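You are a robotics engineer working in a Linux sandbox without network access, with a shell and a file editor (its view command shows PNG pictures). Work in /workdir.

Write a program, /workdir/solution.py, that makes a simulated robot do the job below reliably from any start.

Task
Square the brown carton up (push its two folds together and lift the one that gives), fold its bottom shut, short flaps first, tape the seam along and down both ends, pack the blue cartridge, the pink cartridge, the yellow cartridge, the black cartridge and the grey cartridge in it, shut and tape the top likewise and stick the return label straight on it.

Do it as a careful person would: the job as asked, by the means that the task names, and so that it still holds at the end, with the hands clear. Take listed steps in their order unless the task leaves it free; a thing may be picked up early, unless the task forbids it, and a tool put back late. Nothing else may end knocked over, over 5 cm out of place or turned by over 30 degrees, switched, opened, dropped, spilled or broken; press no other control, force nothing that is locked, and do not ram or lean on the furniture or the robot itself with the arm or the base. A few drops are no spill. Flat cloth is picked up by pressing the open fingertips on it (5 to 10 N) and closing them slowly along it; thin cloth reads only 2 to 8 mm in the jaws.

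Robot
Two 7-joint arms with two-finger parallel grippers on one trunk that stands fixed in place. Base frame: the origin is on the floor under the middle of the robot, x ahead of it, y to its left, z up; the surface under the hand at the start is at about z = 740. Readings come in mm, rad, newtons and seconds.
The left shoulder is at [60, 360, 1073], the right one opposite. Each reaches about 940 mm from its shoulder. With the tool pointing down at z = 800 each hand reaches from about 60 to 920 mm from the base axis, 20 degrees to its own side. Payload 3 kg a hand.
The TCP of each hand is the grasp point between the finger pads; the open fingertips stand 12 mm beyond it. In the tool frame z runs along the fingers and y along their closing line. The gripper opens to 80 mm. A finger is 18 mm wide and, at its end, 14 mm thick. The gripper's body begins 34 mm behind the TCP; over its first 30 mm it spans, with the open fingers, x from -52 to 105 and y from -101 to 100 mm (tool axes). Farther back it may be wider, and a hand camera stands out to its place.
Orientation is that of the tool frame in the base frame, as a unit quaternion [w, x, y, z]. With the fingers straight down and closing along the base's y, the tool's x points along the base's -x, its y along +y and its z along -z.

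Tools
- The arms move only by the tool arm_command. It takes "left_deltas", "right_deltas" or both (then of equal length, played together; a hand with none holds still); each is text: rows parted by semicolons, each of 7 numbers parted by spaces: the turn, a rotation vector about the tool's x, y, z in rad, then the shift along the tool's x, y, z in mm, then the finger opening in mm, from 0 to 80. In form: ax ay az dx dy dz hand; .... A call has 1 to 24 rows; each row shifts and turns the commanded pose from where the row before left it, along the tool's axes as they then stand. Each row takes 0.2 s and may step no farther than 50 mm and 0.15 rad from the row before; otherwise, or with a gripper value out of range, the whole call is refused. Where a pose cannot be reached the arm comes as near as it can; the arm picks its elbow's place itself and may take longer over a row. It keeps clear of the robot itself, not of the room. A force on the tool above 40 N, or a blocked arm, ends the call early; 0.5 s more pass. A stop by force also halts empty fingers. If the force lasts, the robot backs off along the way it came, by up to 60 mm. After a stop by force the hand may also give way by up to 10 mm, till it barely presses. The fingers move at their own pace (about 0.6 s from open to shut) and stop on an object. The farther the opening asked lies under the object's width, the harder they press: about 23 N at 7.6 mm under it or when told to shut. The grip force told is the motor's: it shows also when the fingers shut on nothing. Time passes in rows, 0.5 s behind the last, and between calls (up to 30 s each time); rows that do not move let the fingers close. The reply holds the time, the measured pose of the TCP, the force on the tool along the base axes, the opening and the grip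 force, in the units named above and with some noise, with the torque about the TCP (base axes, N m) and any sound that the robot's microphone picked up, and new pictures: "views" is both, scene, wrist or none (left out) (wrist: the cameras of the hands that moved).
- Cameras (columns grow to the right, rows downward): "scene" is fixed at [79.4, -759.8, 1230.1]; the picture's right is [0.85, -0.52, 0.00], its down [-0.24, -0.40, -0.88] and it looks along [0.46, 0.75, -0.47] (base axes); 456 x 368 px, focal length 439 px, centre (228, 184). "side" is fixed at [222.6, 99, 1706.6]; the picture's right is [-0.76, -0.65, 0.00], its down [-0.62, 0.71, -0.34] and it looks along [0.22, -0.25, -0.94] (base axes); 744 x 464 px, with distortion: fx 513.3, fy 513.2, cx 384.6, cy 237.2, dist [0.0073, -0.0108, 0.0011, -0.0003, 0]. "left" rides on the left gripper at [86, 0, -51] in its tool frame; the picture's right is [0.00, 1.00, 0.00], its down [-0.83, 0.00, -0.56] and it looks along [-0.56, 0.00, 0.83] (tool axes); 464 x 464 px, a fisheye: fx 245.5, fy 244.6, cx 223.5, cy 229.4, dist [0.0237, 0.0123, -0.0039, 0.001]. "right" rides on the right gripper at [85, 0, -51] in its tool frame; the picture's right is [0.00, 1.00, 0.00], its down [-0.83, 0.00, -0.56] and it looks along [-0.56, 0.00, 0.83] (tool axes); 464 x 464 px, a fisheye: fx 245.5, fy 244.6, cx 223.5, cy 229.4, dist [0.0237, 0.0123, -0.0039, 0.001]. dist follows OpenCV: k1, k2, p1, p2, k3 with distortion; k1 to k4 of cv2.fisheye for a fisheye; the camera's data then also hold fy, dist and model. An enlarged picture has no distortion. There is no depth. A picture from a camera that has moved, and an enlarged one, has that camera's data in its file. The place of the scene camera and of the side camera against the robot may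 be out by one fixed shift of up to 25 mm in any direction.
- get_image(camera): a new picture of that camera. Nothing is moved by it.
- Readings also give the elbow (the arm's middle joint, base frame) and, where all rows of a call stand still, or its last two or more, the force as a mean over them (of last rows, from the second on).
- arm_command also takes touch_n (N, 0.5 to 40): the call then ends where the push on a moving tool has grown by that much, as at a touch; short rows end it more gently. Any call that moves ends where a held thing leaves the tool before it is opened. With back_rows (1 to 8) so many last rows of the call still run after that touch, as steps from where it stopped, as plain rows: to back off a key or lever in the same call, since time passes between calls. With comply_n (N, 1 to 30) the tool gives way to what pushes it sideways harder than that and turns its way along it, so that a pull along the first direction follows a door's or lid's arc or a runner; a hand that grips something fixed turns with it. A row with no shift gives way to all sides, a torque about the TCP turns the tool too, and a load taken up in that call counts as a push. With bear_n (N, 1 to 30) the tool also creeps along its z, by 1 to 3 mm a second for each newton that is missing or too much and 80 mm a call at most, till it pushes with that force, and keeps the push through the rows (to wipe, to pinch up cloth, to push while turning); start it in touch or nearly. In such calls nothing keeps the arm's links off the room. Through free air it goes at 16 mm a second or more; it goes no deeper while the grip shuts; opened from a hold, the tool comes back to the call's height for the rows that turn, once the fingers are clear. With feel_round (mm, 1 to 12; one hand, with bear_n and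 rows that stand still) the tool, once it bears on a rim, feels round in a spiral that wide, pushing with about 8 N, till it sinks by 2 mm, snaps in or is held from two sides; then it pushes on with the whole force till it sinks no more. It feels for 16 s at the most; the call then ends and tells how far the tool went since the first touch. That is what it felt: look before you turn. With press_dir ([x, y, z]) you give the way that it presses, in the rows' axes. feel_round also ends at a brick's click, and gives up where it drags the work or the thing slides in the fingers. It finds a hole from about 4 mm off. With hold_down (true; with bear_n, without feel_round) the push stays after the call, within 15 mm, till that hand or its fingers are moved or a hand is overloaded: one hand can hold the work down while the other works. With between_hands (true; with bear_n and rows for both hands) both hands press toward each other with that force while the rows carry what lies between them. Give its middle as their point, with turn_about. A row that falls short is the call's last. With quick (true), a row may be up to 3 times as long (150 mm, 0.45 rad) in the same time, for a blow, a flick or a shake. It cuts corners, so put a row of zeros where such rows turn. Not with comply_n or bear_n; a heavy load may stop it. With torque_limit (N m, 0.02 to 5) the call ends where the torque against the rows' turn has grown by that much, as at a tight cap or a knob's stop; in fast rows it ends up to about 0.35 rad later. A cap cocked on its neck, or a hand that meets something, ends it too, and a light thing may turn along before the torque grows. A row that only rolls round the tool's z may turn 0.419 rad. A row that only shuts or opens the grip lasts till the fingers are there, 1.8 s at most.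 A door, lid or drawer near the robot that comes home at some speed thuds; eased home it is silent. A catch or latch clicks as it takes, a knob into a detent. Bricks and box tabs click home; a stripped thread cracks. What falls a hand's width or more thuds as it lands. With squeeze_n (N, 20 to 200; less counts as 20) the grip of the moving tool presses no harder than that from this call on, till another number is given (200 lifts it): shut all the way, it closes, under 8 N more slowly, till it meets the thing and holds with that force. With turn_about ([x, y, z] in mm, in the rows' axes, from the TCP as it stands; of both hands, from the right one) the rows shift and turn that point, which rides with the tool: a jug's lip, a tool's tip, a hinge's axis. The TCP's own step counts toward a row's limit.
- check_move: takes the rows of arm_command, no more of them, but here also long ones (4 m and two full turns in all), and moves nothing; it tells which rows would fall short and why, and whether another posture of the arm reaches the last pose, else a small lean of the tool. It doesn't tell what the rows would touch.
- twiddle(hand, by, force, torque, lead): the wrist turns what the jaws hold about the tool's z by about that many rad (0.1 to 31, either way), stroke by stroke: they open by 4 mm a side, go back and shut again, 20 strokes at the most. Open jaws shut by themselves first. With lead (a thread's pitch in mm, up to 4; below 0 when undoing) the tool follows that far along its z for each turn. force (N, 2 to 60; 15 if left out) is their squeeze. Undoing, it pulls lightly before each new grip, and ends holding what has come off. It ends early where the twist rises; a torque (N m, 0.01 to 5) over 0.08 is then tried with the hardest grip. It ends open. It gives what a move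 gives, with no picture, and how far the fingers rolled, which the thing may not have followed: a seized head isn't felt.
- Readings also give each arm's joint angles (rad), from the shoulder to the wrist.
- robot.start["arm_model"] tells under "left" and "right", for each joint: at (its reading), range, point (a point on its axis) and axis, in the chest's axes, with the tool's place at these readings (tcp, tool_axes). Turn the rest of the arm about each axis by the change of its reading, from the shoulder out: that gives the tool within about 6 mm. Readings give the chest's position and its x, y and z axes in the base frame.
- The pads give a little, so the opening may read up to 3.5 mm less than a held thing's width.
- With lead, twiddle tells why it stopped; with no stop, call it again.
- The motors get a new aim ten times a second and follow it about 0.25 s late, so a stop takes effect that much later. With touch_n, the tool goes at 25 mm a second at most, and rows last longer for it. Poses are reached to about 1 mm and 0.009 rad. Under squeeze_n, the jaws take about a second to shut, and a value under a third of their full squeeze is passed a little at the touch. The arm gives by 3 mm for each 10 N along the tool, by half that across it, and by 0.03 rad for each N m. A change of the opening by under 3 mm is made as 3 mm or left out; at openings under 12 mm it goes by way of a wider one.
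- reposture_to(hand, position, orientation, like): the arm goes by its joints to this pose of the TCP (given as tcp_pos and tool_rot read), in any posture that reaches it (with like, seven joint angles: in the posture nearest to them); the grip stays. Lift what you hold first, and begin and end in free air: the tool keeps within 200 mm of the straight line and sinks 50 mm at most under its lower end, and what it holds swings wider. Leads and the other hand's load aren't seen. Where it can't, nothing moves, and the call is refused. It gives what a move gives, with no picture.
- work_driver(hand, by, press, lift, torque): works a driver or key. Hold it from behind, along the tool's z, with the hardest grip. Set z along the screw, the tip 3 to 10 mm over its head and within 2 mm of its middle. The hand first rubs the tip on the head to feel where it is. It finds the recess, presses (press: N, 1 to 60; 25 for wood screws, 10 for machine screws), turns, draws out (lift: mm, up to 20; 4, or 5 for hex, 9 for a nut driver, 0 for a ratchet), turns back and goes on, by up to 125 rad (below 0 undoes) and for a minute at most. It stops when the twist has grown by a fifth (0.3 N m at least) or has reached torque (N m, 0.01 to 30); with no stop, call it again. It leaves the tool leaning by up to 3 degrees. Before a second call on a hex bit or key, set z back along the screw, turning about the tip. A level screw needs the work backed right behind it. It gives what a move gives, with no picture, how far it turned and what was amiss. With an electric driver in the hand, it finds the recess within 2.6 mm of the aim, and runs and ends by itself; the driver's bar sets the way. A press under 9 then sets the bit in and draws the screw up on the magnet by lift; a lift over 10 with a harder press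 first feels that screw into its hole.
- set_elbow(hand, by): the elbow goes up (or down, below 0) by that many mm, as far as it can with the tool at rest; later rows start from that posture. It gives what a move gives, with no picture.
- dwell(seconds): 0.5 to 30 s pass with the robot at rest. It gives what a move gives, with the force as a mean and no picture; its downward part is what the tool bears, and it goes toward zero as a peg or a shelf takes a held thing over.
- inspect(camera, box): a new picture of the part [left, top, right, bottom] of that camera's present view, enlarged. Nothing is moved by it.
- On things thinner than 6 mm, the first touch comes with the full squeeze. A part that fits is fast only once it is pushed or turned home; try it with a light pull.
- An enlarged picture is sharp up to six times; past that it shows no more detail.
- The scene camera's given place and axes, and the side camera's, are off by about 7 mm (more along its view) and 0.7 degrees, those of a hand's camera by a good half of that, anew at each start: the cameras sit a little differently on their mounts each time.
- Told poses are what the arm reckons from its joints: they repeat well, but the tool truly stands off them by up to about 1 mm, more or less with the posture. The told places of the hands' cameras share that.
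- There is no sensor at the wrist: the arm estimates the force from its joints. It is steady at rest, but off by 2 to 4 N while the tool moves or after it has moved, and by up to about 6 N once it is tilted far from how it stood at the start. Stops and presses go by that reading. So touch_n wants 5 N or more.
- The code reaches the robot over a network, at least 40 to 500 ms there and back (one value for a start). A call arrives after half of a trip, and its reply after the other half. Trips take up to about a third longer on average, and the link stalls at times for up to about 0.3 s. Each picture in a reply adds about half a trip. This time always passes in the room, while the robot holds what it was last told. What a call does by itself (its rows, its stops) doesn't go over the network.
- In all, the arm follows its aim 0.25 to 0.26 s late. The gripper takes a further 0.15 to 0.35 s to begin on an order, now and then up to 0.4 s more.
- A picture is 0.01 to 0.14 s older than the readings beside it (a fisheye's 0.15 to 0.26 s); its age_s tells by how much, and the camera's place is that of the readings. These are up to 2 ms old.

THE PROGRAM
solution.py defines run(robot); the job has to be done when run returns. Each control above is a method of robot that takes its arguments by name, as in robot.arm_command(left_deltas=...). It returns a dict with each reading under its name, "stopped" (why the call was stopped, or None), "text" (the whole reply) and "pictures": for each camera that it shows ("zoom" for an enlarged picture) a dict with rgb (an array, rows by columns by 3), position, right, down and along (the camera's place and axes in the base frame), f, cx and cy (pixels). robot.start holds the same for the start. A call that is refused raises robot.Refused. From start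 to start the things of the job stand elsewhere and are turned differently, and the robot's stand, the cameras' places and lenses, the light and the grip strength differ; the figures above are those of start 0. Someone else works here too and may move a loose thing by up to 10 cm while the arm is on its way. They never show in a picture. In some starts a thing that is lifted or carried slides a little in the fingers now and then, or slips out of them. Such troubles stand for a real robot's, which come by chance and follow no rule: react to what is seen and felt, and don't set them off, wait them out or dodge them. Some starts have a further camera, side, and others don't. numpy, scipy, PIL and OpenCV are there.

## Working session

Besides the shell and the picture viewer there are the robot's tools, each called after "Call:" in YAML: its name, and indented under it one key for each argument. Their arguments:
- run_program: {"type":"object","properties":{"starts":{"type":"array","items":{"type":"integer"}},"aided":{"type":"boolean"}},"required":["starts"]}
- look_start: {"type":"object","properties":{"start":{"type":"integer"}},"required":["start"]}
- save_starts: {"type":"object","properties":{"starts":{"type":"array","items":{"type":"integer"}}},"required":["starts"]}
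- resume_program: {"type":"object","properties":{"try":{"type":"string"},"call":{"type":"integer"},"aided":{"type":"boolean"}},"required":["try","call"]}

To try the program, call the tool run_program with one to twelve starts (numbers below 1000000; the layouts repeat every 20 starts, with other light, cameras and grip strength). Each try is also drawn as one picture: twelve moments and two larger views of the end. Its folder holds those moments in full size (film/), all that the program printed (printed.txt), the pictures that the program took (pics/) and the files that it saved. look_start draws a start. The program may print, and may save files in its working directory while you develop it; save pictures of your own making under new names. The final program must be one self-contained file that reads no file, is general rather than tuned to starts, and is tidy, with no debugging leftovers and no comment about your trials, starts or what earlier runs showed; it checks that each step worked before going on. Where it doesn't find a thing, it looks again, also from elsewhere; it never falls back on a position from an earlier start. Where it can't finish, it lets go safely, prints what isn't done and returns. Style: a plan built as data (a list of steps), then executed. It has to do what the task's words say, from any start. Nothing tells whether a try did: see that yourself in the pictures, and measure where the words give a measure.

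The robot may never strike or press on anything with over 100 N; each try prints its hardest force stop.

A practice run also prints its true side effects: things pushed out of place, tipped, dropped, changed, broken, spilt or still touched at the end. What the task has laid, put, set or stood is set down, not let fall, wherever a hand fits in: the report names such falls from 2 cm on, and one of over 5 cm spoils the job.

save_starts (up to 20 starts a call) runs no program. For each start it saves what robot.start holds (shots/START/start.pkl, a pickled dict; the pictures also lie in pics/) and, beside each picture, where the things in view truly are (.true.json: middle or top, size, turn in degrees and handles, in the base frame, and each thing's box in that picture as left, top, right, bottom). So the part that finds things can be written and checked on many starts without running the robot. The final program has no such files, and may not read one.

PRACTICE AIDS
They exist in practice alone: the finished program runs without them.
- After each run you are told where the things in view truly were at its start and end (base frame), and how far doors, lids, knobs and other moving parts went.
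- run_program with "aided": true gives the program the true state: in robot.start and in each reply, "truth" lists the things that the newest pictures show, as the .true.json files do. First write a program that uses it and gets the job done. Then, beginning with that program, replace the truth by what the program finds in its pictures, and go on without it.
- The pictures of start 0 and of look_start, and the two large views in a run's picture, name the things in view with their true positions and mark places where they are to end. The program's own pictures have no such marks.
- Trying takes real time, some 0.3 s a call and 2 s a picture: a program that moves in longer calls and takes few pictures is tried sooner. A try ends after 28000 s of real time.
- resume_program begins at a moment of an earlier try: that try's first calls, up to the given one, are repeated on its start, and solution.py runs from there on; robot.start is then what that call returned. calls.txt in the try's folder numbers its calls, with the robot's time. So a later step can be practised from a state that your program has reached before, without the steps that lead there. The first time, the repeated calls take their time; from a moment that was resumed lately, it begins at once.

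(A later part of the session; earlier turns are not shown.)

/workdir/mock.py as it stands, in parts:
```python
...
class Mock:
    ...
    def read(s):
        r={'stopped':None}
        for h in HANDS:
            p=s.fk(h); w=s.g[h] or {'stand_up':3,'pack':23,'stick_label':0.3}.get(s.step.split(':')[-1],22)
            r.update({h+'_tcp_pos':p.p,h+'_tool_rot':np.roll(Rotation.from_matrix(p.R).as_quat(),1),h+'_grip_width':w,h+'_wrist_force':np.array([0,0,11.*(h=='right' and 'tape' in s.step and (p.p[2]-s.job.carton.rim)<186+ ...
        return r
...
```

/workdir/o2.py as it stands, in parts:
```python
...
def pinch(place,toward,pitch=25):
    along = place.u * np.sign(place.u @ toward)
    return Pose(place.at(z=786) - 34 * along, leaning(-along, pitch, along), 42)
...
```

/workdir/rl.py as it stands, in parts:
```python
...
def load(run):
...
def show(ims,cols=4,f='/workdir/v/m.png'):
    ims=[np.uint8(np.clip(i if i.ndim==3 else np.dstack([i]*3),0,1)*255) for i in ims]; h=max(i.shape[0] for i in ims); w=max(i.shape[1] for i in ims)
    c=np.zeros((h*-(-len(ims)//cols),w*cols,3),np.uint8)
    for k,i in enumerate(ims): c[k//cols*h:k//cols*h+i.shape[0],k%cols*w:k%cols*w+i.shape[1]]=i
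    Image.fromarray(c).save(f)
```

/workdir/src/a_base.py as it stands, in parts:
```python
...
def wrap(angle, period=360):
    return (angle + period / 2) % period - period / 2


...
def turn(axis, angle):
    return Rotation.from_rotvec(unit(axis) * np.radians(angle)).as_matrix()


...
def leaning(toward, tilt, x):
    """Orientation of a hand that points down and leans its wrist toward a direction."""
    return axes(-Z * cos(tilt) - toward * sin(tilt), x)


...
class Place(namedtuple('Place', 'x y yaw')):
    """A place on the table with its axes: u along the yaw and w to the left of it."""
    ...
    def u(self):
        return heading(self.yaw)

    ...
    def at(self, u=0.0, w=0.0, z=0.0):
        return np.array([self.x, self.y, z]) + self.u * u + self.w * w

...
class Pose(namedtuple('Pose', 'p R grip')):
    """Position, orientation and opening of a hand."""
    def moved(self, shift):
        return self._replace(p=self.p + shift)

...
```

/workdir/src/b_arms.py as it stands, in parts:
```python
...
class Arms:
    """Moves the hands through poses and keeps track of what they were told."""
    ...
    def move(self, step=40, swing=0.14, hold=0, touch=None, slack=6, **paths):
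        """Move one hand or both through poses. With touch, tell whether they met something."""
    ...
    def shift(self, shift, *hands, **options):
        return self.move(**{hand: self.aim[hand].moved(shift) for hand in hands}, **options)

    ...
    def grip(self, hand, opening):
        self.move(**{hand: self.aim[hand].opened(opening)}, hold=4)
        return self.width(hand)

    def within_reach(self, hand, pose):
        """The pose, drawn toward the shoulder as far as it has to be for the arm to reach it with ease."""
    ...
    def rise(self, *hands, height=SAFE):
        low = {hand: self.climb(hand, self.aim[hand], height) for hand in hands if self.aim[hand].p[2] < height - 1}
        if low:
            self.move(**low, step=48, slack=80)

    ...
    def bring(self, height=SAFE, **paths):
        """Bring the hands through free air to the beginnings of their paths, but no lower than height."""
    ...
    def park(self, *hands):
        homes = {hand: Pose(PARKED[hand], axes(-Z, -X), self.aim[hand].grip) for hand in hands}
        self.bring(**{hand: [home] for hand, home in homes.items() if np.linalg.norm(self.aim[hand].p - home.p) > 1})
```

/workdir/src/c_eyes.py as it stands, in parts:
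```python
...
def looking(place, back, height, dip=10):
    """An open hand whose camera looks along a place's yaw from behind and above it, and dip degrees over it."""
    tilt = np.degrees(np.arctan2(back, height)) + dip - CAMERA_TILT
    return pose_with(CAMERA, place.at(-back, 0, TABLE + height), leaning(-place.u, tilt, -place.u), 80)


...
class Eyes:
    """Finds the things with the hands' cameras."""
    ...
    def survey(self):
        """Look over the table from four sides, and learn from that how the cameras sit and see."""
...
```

Call:
run_program:
  starts: [24,26,28,22]
  aided: true

```text
start 24: the program ran to its end; ended at 342 s after 239 calls; force stops 1, the hardest at 47 N; side effects: cartridge grey was dropped, not set down; cartridge yellow was dropped, not set down; cartridge black was dropped, not set down; yellow cartridge was let fall 18 cm into its place; black cartridge was let fall 20 cm into its place; grey cartridge was let fall 19 cm into its place; picture: runs/089_start24/film.png
truly, at the start (base frame, mm): brown carton middle [569.0, -168.0, 742.0], turned -92.0 degrees; blue cartridge middle [461.0, 77.0, 764.0], turned -91.0 degrees; brown carton inside top [524.0, -167.0, 818.0], turned -92.0 degrees; pink cartridge middle [516.0, 75.0, 764.0], turned -96.0 degrees; yellow cartridge middle [572.0, 72.0, 764.0], turned -92.0 degrees; black cartridge middle [628.0, 70.0, 764.0], turned -90.0 degrees; grey cartridge middle [684.0, 67.0, 764.0], turned -95.0 degrees; return label middle [536.0, 235.0, 815.0], turned -96.0 degrees; label feeder middle [569.0, 231.0, 777.0], turned -96.0 degrees; brown carton back wall middle [563.0, -318.0, 751.0], turned to 178.0 degrees (shut 90.0, open 0.0); brown carton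 back bottom flap middle [474.0, -315.0, 751.0], turned to 0.0 degrees (shut 90.0, open 0.0); cartridge tray middle [572.0, 72.0, 747.0], turned -93.0 degrees; brown carton front bottom flap middle [480.0, -165.0, 742.0], turned to 0.0 degrees (shut 90.0, open 0.0); brown carton left wall middle [570.0, -133.0, 748.0], turned to 2.0 degrees (shut 90.0, open 0.0); brown carton left bottom flap middle [485.0, -130.0, 748.0], turned to 0.0 degrees (shut 90.0, open 0.0); brown carton right wall middle [562.0, -353.0, 744.0], turned to 2.0 degrees (shut 90.0, open 0.0)
truly, at the end (base frame, mm): blue cartridge middle [458.0, 76.0, 764.0], turned -92.0 degrees; brown carton inside top [524.0, -167.0, 818.0], turned -92.0 degrees; pink cartridge middle [514.0, 73.0, 764.0], turned -96.0 degrees; yellow cartridge middle [665.0, -103.0, 781.0], turned -74.0 degrees; black cartridge middle [621.0, -37.0, 757.0], turned -64.0 degrees; grey cartridge middle [682.0, -28.0, 768.0], turned -95.0 degrees; return label middle [536.0, 235.0, 815.0], turned -96.0 degrees; brown carton left top flap middle [655.0, -137.0, 748.0], turned to 0.3 degrees (shut 90.0, open 0.0); brown carton left wall middle [570.0, -133.0, 748.0], turned to 2.0 degrees (shut 90.0, open 0.0); brown carton front top flap middle [658.0, -172.0, 742.0], turned to 0.1 degrees (shut 90.0, open 0.0); brown carton left bottom flap middle [485.0, -130.0, 748.0], turned to 0.0 degrees (shut 90.0, open 0.0); brown carton front bottom flap middle [480.0, -165.0, 742.0], turned to 0.1 degrees (shut 90.0, open 0.0); cartridge tray middle [572.0, 72.0, 747.0], turned -93.0 degrees; brown carton back top flap middle [652.0, -322.0, 751.0], turned to 0.0 degrees (shut 90.0, open 0.0); brown carton back wall middle [563.0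, -318.0, 751.0], turned to 178.0 degrees (shut 90.0, open 0.0); carton leaflet middle [911.0, -192.0, 873.0], turned -70.0 degrees
truly, parts that move: brown carton back wall turns from 90 (shut) to 0 (open) degrees: 178 at the start, 178 to 178 on the way, 178 at the end; brown carton back bottom flap turns from 90 (shut) to 0 (open) degrees: 0 at the start, 0 to 0 on the way, 0 at the end; brown carton front bottom flap turns from 90 (shut) to 0 (open) degrees: 0 at the start, 0 to 0.1 on the way, 0.1 at the end; brown carton left wall turns from 90 (shut) to 0 (open) degrees: 2 at the start, 2 to 2 on the way, 2 at the end; brown carton left bottom flap turns from 90 (shut) to 0 (open) degrees: 0 at the start, 0 to 0 on the way, 0 at the end; brown carton right wall turns from 90 (shut) to 0 (open) degrees: 2 at the start, 2 to 2 on the way, 2 at the end; brown carton left top flap turns from 90 (shut) to 0 (open) degrees: 0 at the start, 0 to 0.5 on the way, 0.3 at the end; brown carton front top flap turns from 90 (shut) to 0 (open) degrees: 0 at the start, -0.1 to 0.1 on the way, 0.1 at the end
0 D ok; 
 1 S stopped in row 5 (left hand): the held thing left the t t 45.7 [513.  44. 821.] [(array([21.,  0., 30.]), 0)]
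   now ([515.0, 73.0, 764.0], 0, -96.0)
2 D ok; 
 3 S the left hand fell short of its pose t 89.8 [ 626. -101.  979.] [(array([21., -1., 30.]), 0), (array([21.,  0., 29.]), 0), (array([21., -0., 30.]), 0)]
   now ([618.0, -36.0, 757.0], 88, -74.0)
4 D ok; 5 S ok; 6 D ok; 7 S ok; 
 9 S the left hand fell short of its pose t 209.6 [679. -56. 980.] [(array([21., -1., 30.]), 0), (array([21., -1., 29.]), 0), (array([21., -0., 29.]), 0)]
   now ([682.0, -28.0, 768.0], 9, -95.0)
10 D ok; 11 S ok; 
 12 D stopped in row 5 (left hand): the force on the tool pas t 270.4 [578.  72. 794.] []
   now ([629.0, 63.0, 764.0], 0, -93.0)
15 S ok; 16 D ok; 
 17 S the left hand fell short of its pose t 339.8 [ 627. -107.  980.] [(array([20., -1., 30.]), 0), (array([20., -1., 29.]), 0), (array([21., -1., 30.]), 0)]
   now ([665.0, -103.0, 781.0], 17, -74.0)

start 26: the program ran to its end; ended at 287 s after 232 calls; force stops 2, the hardest at 49 N; side effects: cartridge grey was dropped, not set down; grey cartridge was let fall 18 cm into its place; picture: runs/089_start26/film.png
truly, at the start (base frame, mm): brown carton middle [520.0, -194.0, 742.0], turned -80.0 degrees; blue cartridge middle [448.0, 23.0, 764.0], turned -93.0 degrees; brown carton inside top [476.0, -202.0, 818.0], turned -80.0 degrees; pink cartridge middle [504.0, 18.0, 764.0], turned -98.0 degrees; yellow cartridge middle [559.0, 14.0, 764.0], turned -94.0 degrees; black cartridge middle [615.0, 9.0, 764.0], turned -92.0 degrees; grey cartridge middle [671.0, 4.0, 764.0], turned -97.0 degrees; return label middle [558.0, 213.0, 815.0], turned -114.0 degrees; label feeder middle [588.0, 200.0, 777.0], turned -114.0 degrees; brown carton left wall middle [514.0, -160.0, 748.0], turned to 2.0 degrees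 (shut 90.0, open 0.0); brown carton left bottom flap middle [430.0, -174.0, 748.0], turned to 0.0 degrees (shut 90.0, open 0.0); brown carton front bottom flap middle [432.0, -209.0, 742.0], turned to 0.0 degrees (shut 90.0, open 0.0); brown carton back wall middle [545.0, -342.0, 751.0], turned to 178.0 degrees (shut 90.0, open 0.0); brown carton back bottom flap middle [458.0, -357.0, 751.0], turned to 0.0 degrees (shut 90.0, open 0.0); brown carton left top flap middle [598.0, -145.0, 748.0], turned to 0.0 degrees (shut 90.0, open 0.0); brown carton front top flap middle [607.0, -179.0, 742.0], turned to 0.0 degrees (shut 90.0, open 0.0)
truly, at the end (base frame, mm): brown carton middle [520.0, -194.0, 742.0], turned -80.0 degrees; blue cartridge middle [449.0, 22.0, 764.0], turned -93.0 degrees; brown carton inside top [476.0, -202.0, 818.0], turned -80.0 degrees; pink cartridge middle [504.0, 15.0, 764.0], turned -99.0 degrees; yellow cartridge middle [559.0, 14.0, 764.0], turned -94.0 degrees; black cartridge middle [612.0, -1.0, 766.0], turned -92.0 degrees; grey cartridge middle [673.0, -16.0, 770.0], turned -99.0 degrees; return label middle [558.0, 213.0, 815.0], turned -114.0 degrees; cartridge tray middle [560.0, 13.0, 747.0], turned -95.0 degrees; brown carton left top flap middle [598.0, -145.0, 748.0], turned to 0.0 degrees (shut 90.0, open 0.0); brown carton left wall middle [514.0, -160.0, 748.0], turned to 2.0 degrees (shut 90.0, open 0.0); brown carton front top flap middle [607.0, -179.0, 742.0], turned to 0.0 degrees (shut 90.0, open 0.0); brown carton left bottom flap middle [430.0, -174.0, 748.0], turned to 0.0 degrees (shut 90.0, open 0.0); label feeder middle [588.0, 200.0, 777.0], turned -114.0 degrees; brown carton front bottom flap middle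 [432.0, -209.0, 742.0], turned to 0.0 degrees (shut 90.0, open 0.0); brown carton back top flap middle [633.0, -327.0, 751.0], turned to 0.0 degrees (shut 90.0, open 0.0)
truly, parts that move: brown carton left wall turns from 90 (shut) to 0 (open) degrees: 2 at the start, 2 to 2 on the way, 2 at the end; brown carton left bottom flap turns from 90 (shut) to 0 (open) degrees: 0 at the start, 0 to 0 on the way, 0 at the end; brown carton front bottom flap turns from 90 (shut) to 0 (open) degrees: 0 at the start, 0 to 0 on the way, 0 at the end; brown carton back wall turns from 90 (shut) to 0 (open) degrees: 178 at the start, 178 to 178 on the way, 178 at the end; brown carton back bottom flap turns from 90 (shut) to 0 (open) degrees: 0 at the start, 0 to 0 on the way, 0 at the end; brown carton left top flap turns from 90 (shut) to 0 (open) degrees: 0 at the start, 0 to 0 on the way, 0 at the end; brown carton front top flap turns from 90 (shut) to 0 (open) degrees: 0 at the start, 0 to 0 on the way, 0 at the end; brown carton right bottom flap turns from 90 (shut) to 0 (open) degrees: -0 at the start, -0 to -0 on the way, -0 at the end
0 D ok; 1 S ok; 2 D ok; 
 3 S stopped in row 5 (left hand): the held thing left the t t 85.5 [614. -23. 831.] [(array([21.,  0., 29.]), 0)]
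   now ([612.0, -4.0, 769.0], 7, -90.0)
4 D ok; 5 S ok; 
 6 D stopped in row 4 (left hand): the held thing left the t t 142.7 [504.  20. 944.] [(array([-2.,  0.,  6.]), 0), (array([-2.,  0.,  5.]), 0)]
   now ([490.0, 20.0, 764.0], 0, -98.0)
7 S ok; 
 9 S the left hand fell short of its pose t 179.7 [666. -75. 980.] [(array([21.,  0., 30.]), 0), (array([21., -0., 30.]), 0), (array([22.,  0., 30.]), 0)]
   now ([673.0, -16.0, 770.0], 7, -99.0)

 10 D stopped in row 5 (left hand): the force on the tool pas t 188.5 [453.  21. 795.] []
   now ([449.0, 23.0, 764.0], 0, -93.0)

 11 S stopped in row 5 (left hand): the force on the tool pas t 196.7 [489. -14. 799.] []
   now ([504.0, 14.0, 764.0], 0, -99.0)
12 D ok; 15 S ok; 16 D ok; 17 S ok;

start 28: the program ran to its end; ended at 308 s after 228 calls; force stops 0; side effects: cartridge black was dropped, not set down; cartridge yellow was dropped, not set down; cartridge grey was dropped, not set down; yellow cartridge was let fall 17 cm into its place; black cartridge was let fall 19 cm into its place; grey cartridge was let fall 10 cm into its place; picture: runs/089_start28/film.png
truly, at the start (base frame, mm): brown carton middle [465.0, -238.0, 742.0], turned -118.0 degrees; blue cartridge middle [440.0, -8.0, 764.0], turned -87.0 degrees; brown carton inside top [426.0, -217.0, 818.0], turned -118.0 degrees; pink cartridge middle [496.0, -7.0, 764.0], turned -92.0 degrees; yellow cartridge middle [552.0, -6.0, 764.0], turned -88.0 degrees; black cartridge middle [608.0, -4.0, 764.0], turned -86.0 degrees; grey cartridge middle [664.0, -3.0, 764.0], turned -91.0 degrees; return label middle [408.0, 146.0, 815.0], turned -94.0 degrees; label feeder middle [441.0, 144.0, 777.0], turned -94.0 degrees;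 brown carton back wall middle [395.0, -370.0, 751.0], turned to 178.0 degrees (shut 90.0, open 0.0); brown carton back top flap middle [473.0, -412.0, 751.0], turned to 0.0 degrees (shut 90.0, open 0.0); brown carton front top flap middle [544.0, -279.0, 742.0], turned to 0.0 degrees (shut 90.0, open 0.0); brown carton left wall middle [482.0, -207.0, 748.0], turned to 2.0 degrees (shut 90.0, open 0.0); brown carton left top flap middle [557.0, -247.0, 748.0], turned to 0.0 degrees (shut 90.0, open 0.0); brown carton back bottom flap middle [316.0, -328.0, 751.0], turned to 0.0 degrees (shut 90.0, open 0.0); brown carton front bottom flap middle [387.0, -196.0, 742.0], turned to 0.0 degrees (shut 90.0, open 0.0)
truly, at the end (base frame, mm): brown carton middle [465.0, -238.0, 742.0], turned -118.0 degrees; blue cartridge middle [440.0, -8.0, 764.0], turned -87.0 degrees; brown carton inside top [426.0, -217.0, 818.0], turned -118.0 degrees; pink cartridge middle [496.0, -7.0, 764.0], turned -92.0 degrees; yellow cartridge middle [567.0, -112.0, 760.0], turned -49.0 degrees; black cartridge middle [621.0, -97.0, 768.0], turned -69.0 degrees; grey cartridge middle [649.0, 4.0, 756.0], turned -90.0 degrees; return label middle [408.0, 146.0, 815.0], turned -94.0 degrees; cartridge tray middle [552.0, -6.0, 747.0], turned -89.0 degrees; brown carton left wall middle [482.0, -207.0, 748.0], turned to 2.0 degrees (shut 90.0, open 0.0); brown carton left top flap middle [557.0, -247.0, 748.0], turned to 0.0 degrees (shut 90.0, open 0.0); brown carton left bottom flap middle [407.0, -167.0, 748.0], turned to 0.0 degrees (shut 90.0, open 0.0); brown carton front top flap middle [544.0, -279.0, 742.0], turned to 0.0 degrees (shut 90.0, open 0.0); brown carton front bottom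 flap middle [387.0, -196.0, 742.0], turned to 0.0 degrees (shut 90.0, open 0.0); label feeder middle [441.0, 144.0, 777.0], turned -94.0 degrees; green tape gun middle [437.0, -622.0, 769.0], turned 10.0 degrees
truly, parts that move: brown carton back wall turns from 90 (shut) to 0 (open) degrees: 178 at the start, 178 to 178 on the way, 178 at the end; brown carton back top flap turns from 90 (shut) to 0 (open) degrees: 0 at the start, 0 to 0 on the way, 0 at the end; brown carton front top flap turns from 90 (shut) to 0 (open) degrees: 0 at the start, 0 to 0 on the way, 0 at the end; brown carton left wall turns from 90 (shut) to 0 (open) degrees: 2 at the start, 2 to 2 on the way, 2 at the end; brown carton left top flap turns from 90 (shut) to 0 (open) degrees: 0 at the start, 0 to 0 on the way, 0 at the end; brown carton back bottom flap turns from 90 (shut) to 0 (open) degrees: 0 at the start, 0 to 0 on the way, 0 at the end; brown carton front bottom flap turns from 90 (shut) to 0 (open) degrees: 0 at the start, 0 to 0 on the way, 0 at the end; brown carton left bottom flap turns from 90 (shut) to 0 (open) degrees: 0 at the start, 0 to 0 on the way, 0 at the end
0 D ok; 1 S ok; 2 D ok; 
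 3 S the left hand fell short of its pose t 96.9 [ 609. -110.  979.] [(array([21., -0., 30.]), 0), (array([20.,  0., 29.]), 0), (array([20.,  0., 30.]), 0)]
   now ([618.0, -98.0, 767.0], 11, -67.0)

 4 D stopped in row 4 (left hand): the held thing left the t t 111.2 [664.  -1. 979.] [(array([-2.,  0.,  6.]), 0), (array([-2., -0.,  6.]), 0)]
   now ([649.0, 4.0, 756.0], 90, -90.0)
5 S ok; 6 D ok; 
 7 S the left hand fell short of its pose t 174.8 [ 552. -162.  980.] [(array([21.,  0., 30.]), 0), (array([20., -1., 29.]), 0), (array([20., -1., 28.]), 0)]
   now ([567.0, -112.0, 760.0], 0, -49.0)
10 D ok; 11 S ok; 12 D ok; 15 S ok; 16 D ok; 
 17 S the left hand fell short of its pose t 304.0 [ 573. -122.  855.] []
   now ([567.0, -112.0, 760.0], 0, -49.0)

start 22: the program ran to its end; ended at 482 s after 326 calls; force stops 0; side effects: cartridge grey was dropped, not set down; grey cartridge was let fall 20 cm into its place; picture: runs/089_start22/film.png
truly, at the start (base frame, mm): brown carton middle [537.0, -193.0, 742.0], turned -105.0 degrees; blue cartridge middle [393.0, 30.0, 764.0], turned -92.0 degrees; brown carton inside top [494.0, -182.0, 818.0], turned -105.0 degrees; pink cartridge middle [449.0, 26.0, 764.0], turned -97.0 degrees; yellow cartridge middle [505.0, 22.0, 764.0], turned -93.0 degrees; black cartridge middle [560.0, 18.0, 764.0], turned -91.0 degrees; grey cartridge middle [616.0, 14.0, 764.0], turned -96.0 degrees; return label middle [484.0, 176.0, 815.0], turned -82.0 degrees; label feeder middle [517.0, 181.0, 777.0], turned -82.0 degrees; brown carton back wall middle [498.0, -338.0, 751.0], turned to 178.0 degrees (shut 90.0, open 0.0); brown carton left wall middle [546.0, -160.0, 748.0], turned to 2.0 degrees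 (shut 90.0, open 0.0); brown carton front top flap middle [623.0, -217.0, 742.0], turned to 0.0 degrees (shut 90.0, open 0.0); brown carton back top flap middle [583.0, -361.0, 751.0], turned to 0.0 degrees (shut 90.0, open 0.0); brown carton left top flap middle [628.0, -182.0, 748.0], turned to 0.0 degrees (shut 90.0, open 0.0); brown carton front bottom flap middle [451.0, -170.0, 742.0], turned to 0.0 degrees (shut 90.0, open 0.0); brown carton left bottom flap middle [464.0, -137.0, 748.0], turned to 0.0 degrees (shut 90.0, open 0.0)
truly, at the end (base frame, mm): brown carton middle [537.0, -193.0, 742.0], turned -105.0 degrees; blue cartridge middle [393.0, 30.0, 764.0], turned -92.0 degrees; brown carton inside top [494.0, -182.0, 818.0], turned -105.0 degrees; pink cartridge middle [449.0, 26.0, 764.0], turned -97.0 degrees; yellow cartridge middle [505.0, 22.0, 764.0], turned -93.0 degrees; black cartridge middle [560.0, 19.0, 764.0], turned -91.0 degrees; grey cartridge middle [631.0, -101.0, 759.0], turned -96.0 degrees; return label middle [484.0, 176.0, 815.0], turned -82.0 degrees; cartridge tray middle [505.0, 22.0, 747.0], turned -94.0 degrees; label feeder middle [517.0, 181.0, 777.0], turned -82.0 degrees; brown carton left wall middle [546.0, -160.0, 748.0], turned to 2.0 degrees (shut 90.0, open 0.0); brown carton left bottom flap middle [464.0, -137.0, 748.0], turned to 0.0 degrees (shut 90.0, open 0.0); brown carton left top flap middle [628.0, -182.0, 748.0], turned to 0.4 degrees (shut 90.0, open 0.0); brown carton front bottom flap middle [451.0, -170.0, 742.0], turned to 0.0 degrees (shut 90.0, open 0.0); brown carton front top flap middle [623.0, -217.0, 742.0], turned to 0.0 degrees (shut 90.0, open 0.0); carton leaflet middle [843.0, -199.0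, 873.0], turned -105.0 degrees
truly, parts that move: brown carton back wall turns from 90 (shut) to 0 (open) degrees: 178 at the start, 178 to 178 on the way, 178 at the end; brown carton left wall turns from 90 (shut) to 0 (open) degrees: 2 at the start, 2 to 2 on the way, 2 at the end; brown carton front top flap turns from 90 (shut) to 0 (open) degrees: 0 at the start, 0 to 0 on the way, 0 at the end; brown carton back top flap turns from 90 (shut) to 0 (open) degrees: 0 at the start, 0 to 0 on the way, 0 at the end; brown carton left top flap turns from 90 (shut) to 0 (open) degrees: 0 at the start, 0 to 0.4 on the way, 0.4 at the end; brown carton front bottom flap turns from 90 (shut) to 0 (open) degrees: 0 at the start, 0 to 0 on the way, 0 at the end; brown carton left bottom flap turns from 90 (shut) to 0 (open) degrees: 0 at the start, 0 to 0 on the way, 0 at the end; brown carton back bottom flap turns from 90 (shut) to 0 (open) degrees: 0 at the start, 0 to 0 on the way, 0 at the end
0 D ok; 1 S ok; 2 D ok; 3 S ok; 4 D ok; 5 S ok; 6 D ok; 7 S ok; 8 D ok; 
 9 S the left hand fell short of its pose t 266.3 [ 612. -127.  980.] [(array([20.,  0., 29.]), 0), (array([21.,  0., 30.]), 0), (array([21.,  0., 30.]), 0)]
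   now ([631.0, -101.0, 759.0], 88, -96.0)
10 D ok; 11 S ok; 12 D ok; 13 S ok; 15 S ok; 16 D ok; 17 S ok; 18 D ok;
```

```bash
cd /workdir
python3 - <<'E'
exec(open('rl.py').read())
ims=[]
for r in ('085_start26','085_start28'):
    L=[e for e in load(r) if e[0]=='contents']
    ims+=[cv2.resize(e[1][0].rgb[90:330,110:350],None,fx=1.1,fy=1.1)*1.2 for e in L]
show(ims,5)
E
```

```text
(no output)
```

View /workdir/v/m.png

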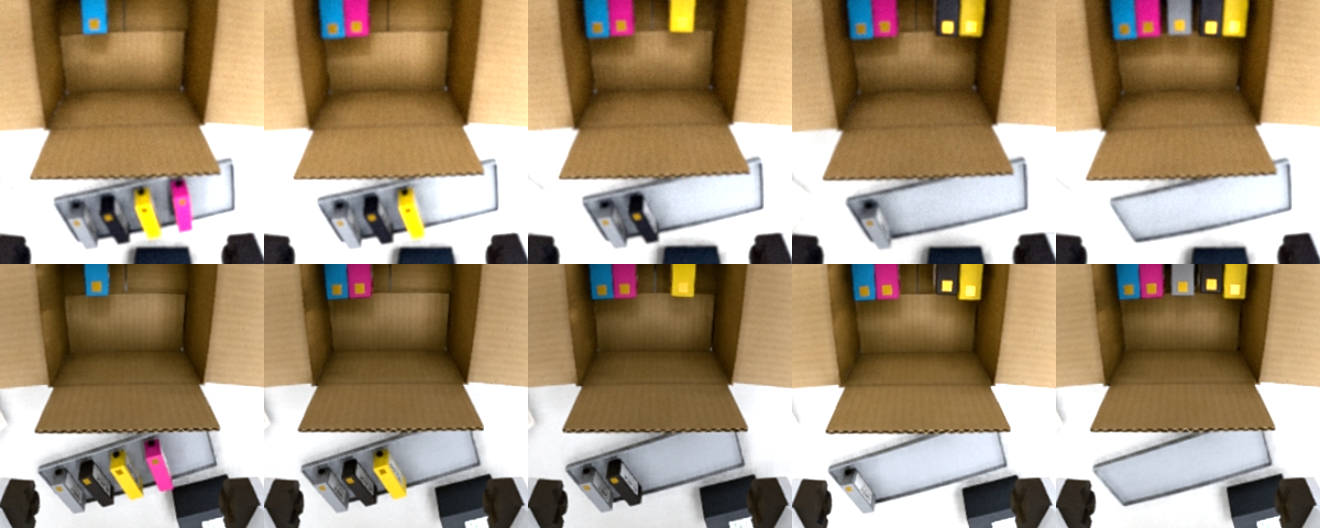

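```bash
cd /workdir; cat src/a_base.py src/b_arms.py src/c_eyes.py src/d_poses.py > solution.py; cat >> solution.py <<'E'

import pickle
def run(robot):
    arms = Arms(robot); eyes = Eyes(robot, arms); eyes.survey(); hand = 'left'; arms.park('right'); data = []
    rng = np.random.default_rng(int(abs(robot.start['left_tcp_pos'][0]) * 10)); th = {}
    def shoot(spot):
        pics = []
        for k, (dx, dy) in enumerate(((-75, -10), (0, 85), (75, -10))):
            pose = arms.within_reach(hand, looking(Place(spot[0] + dx, spot[1] + dy, 90), 0, 245, 0))
            if k == 0: arms.bring(900, left=[pose])
            arms.move(left=pose, slack=80)
            r = robot.get_image(camera=hand); pics.append(r['pictures'][hand]); th.update({t['name']: t for t in r['truth']})
        data.append((pics, spot, dict(th)))
        pickle.dump((data, eyes.mounts[hand], eyes.whites[hand]), open('drops.pkl', 'wb'))
    arms.bring(left=[looking(Place(550, 30, 90), 0, 330, 0)]); th.update({t['name']: t for t in robot.get_image(camera=hand)['truth']})
    shoot(th['black cartridge']['centre'])
    for c in ('grey', 'black', 'grey', 'black', 'yellow', 'blue', 'grey', 'black'):
        t = th[c + ' cartridge']
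        place = Place(*t['centre'][:2], wrap(t['yaw'] + 90, 180) - 90); along = place.u * np.sign(place.u[1])
        side = t['tilt'] > 60 and t['centre'][2] < 765
        if 20 < t['tilt'] and not side: continue
        pinch = Pose(place.at(z=t['centre'][2] + (10 if side else 17)) - rng.uniform(5, 32) * along, leaning(-along, 0, along), 54 if side else 40)
        try:
            arms.bring(900, left=[pinch]); arms.move(left=pinch.moved(Z * 40))
            if arms.move(left=pinch, step=8, touch=8): arms.shift(Z * 60, hand); continue
            arms.grip(hand, 0)
            p = pinch.moved(Z * rng.uniform(45, 130) + np.r_[rng.normal(0, 8, 2), 0])
            arms.move(left=p._replace(R=turn(along, rng.normal(0, 22)) @ turn(np.cross(along, Z), rng.normal(0, 25)) @ turn(Z, rng.normal(0, 15)) @ p.R, grip=0), slack=80)
        except Trouble: pass
        arms.grip(hand, 60); arms.rise(hand, height=960); shoot(t['centre'])
    print(' '.join('%s%d' % (n[:2], t['tilt']) for _, _, T in data[1:] for n, t in T.items() if n in ('black cartridge', 'grey cartridge')))
E
```

```text
(no output)
```

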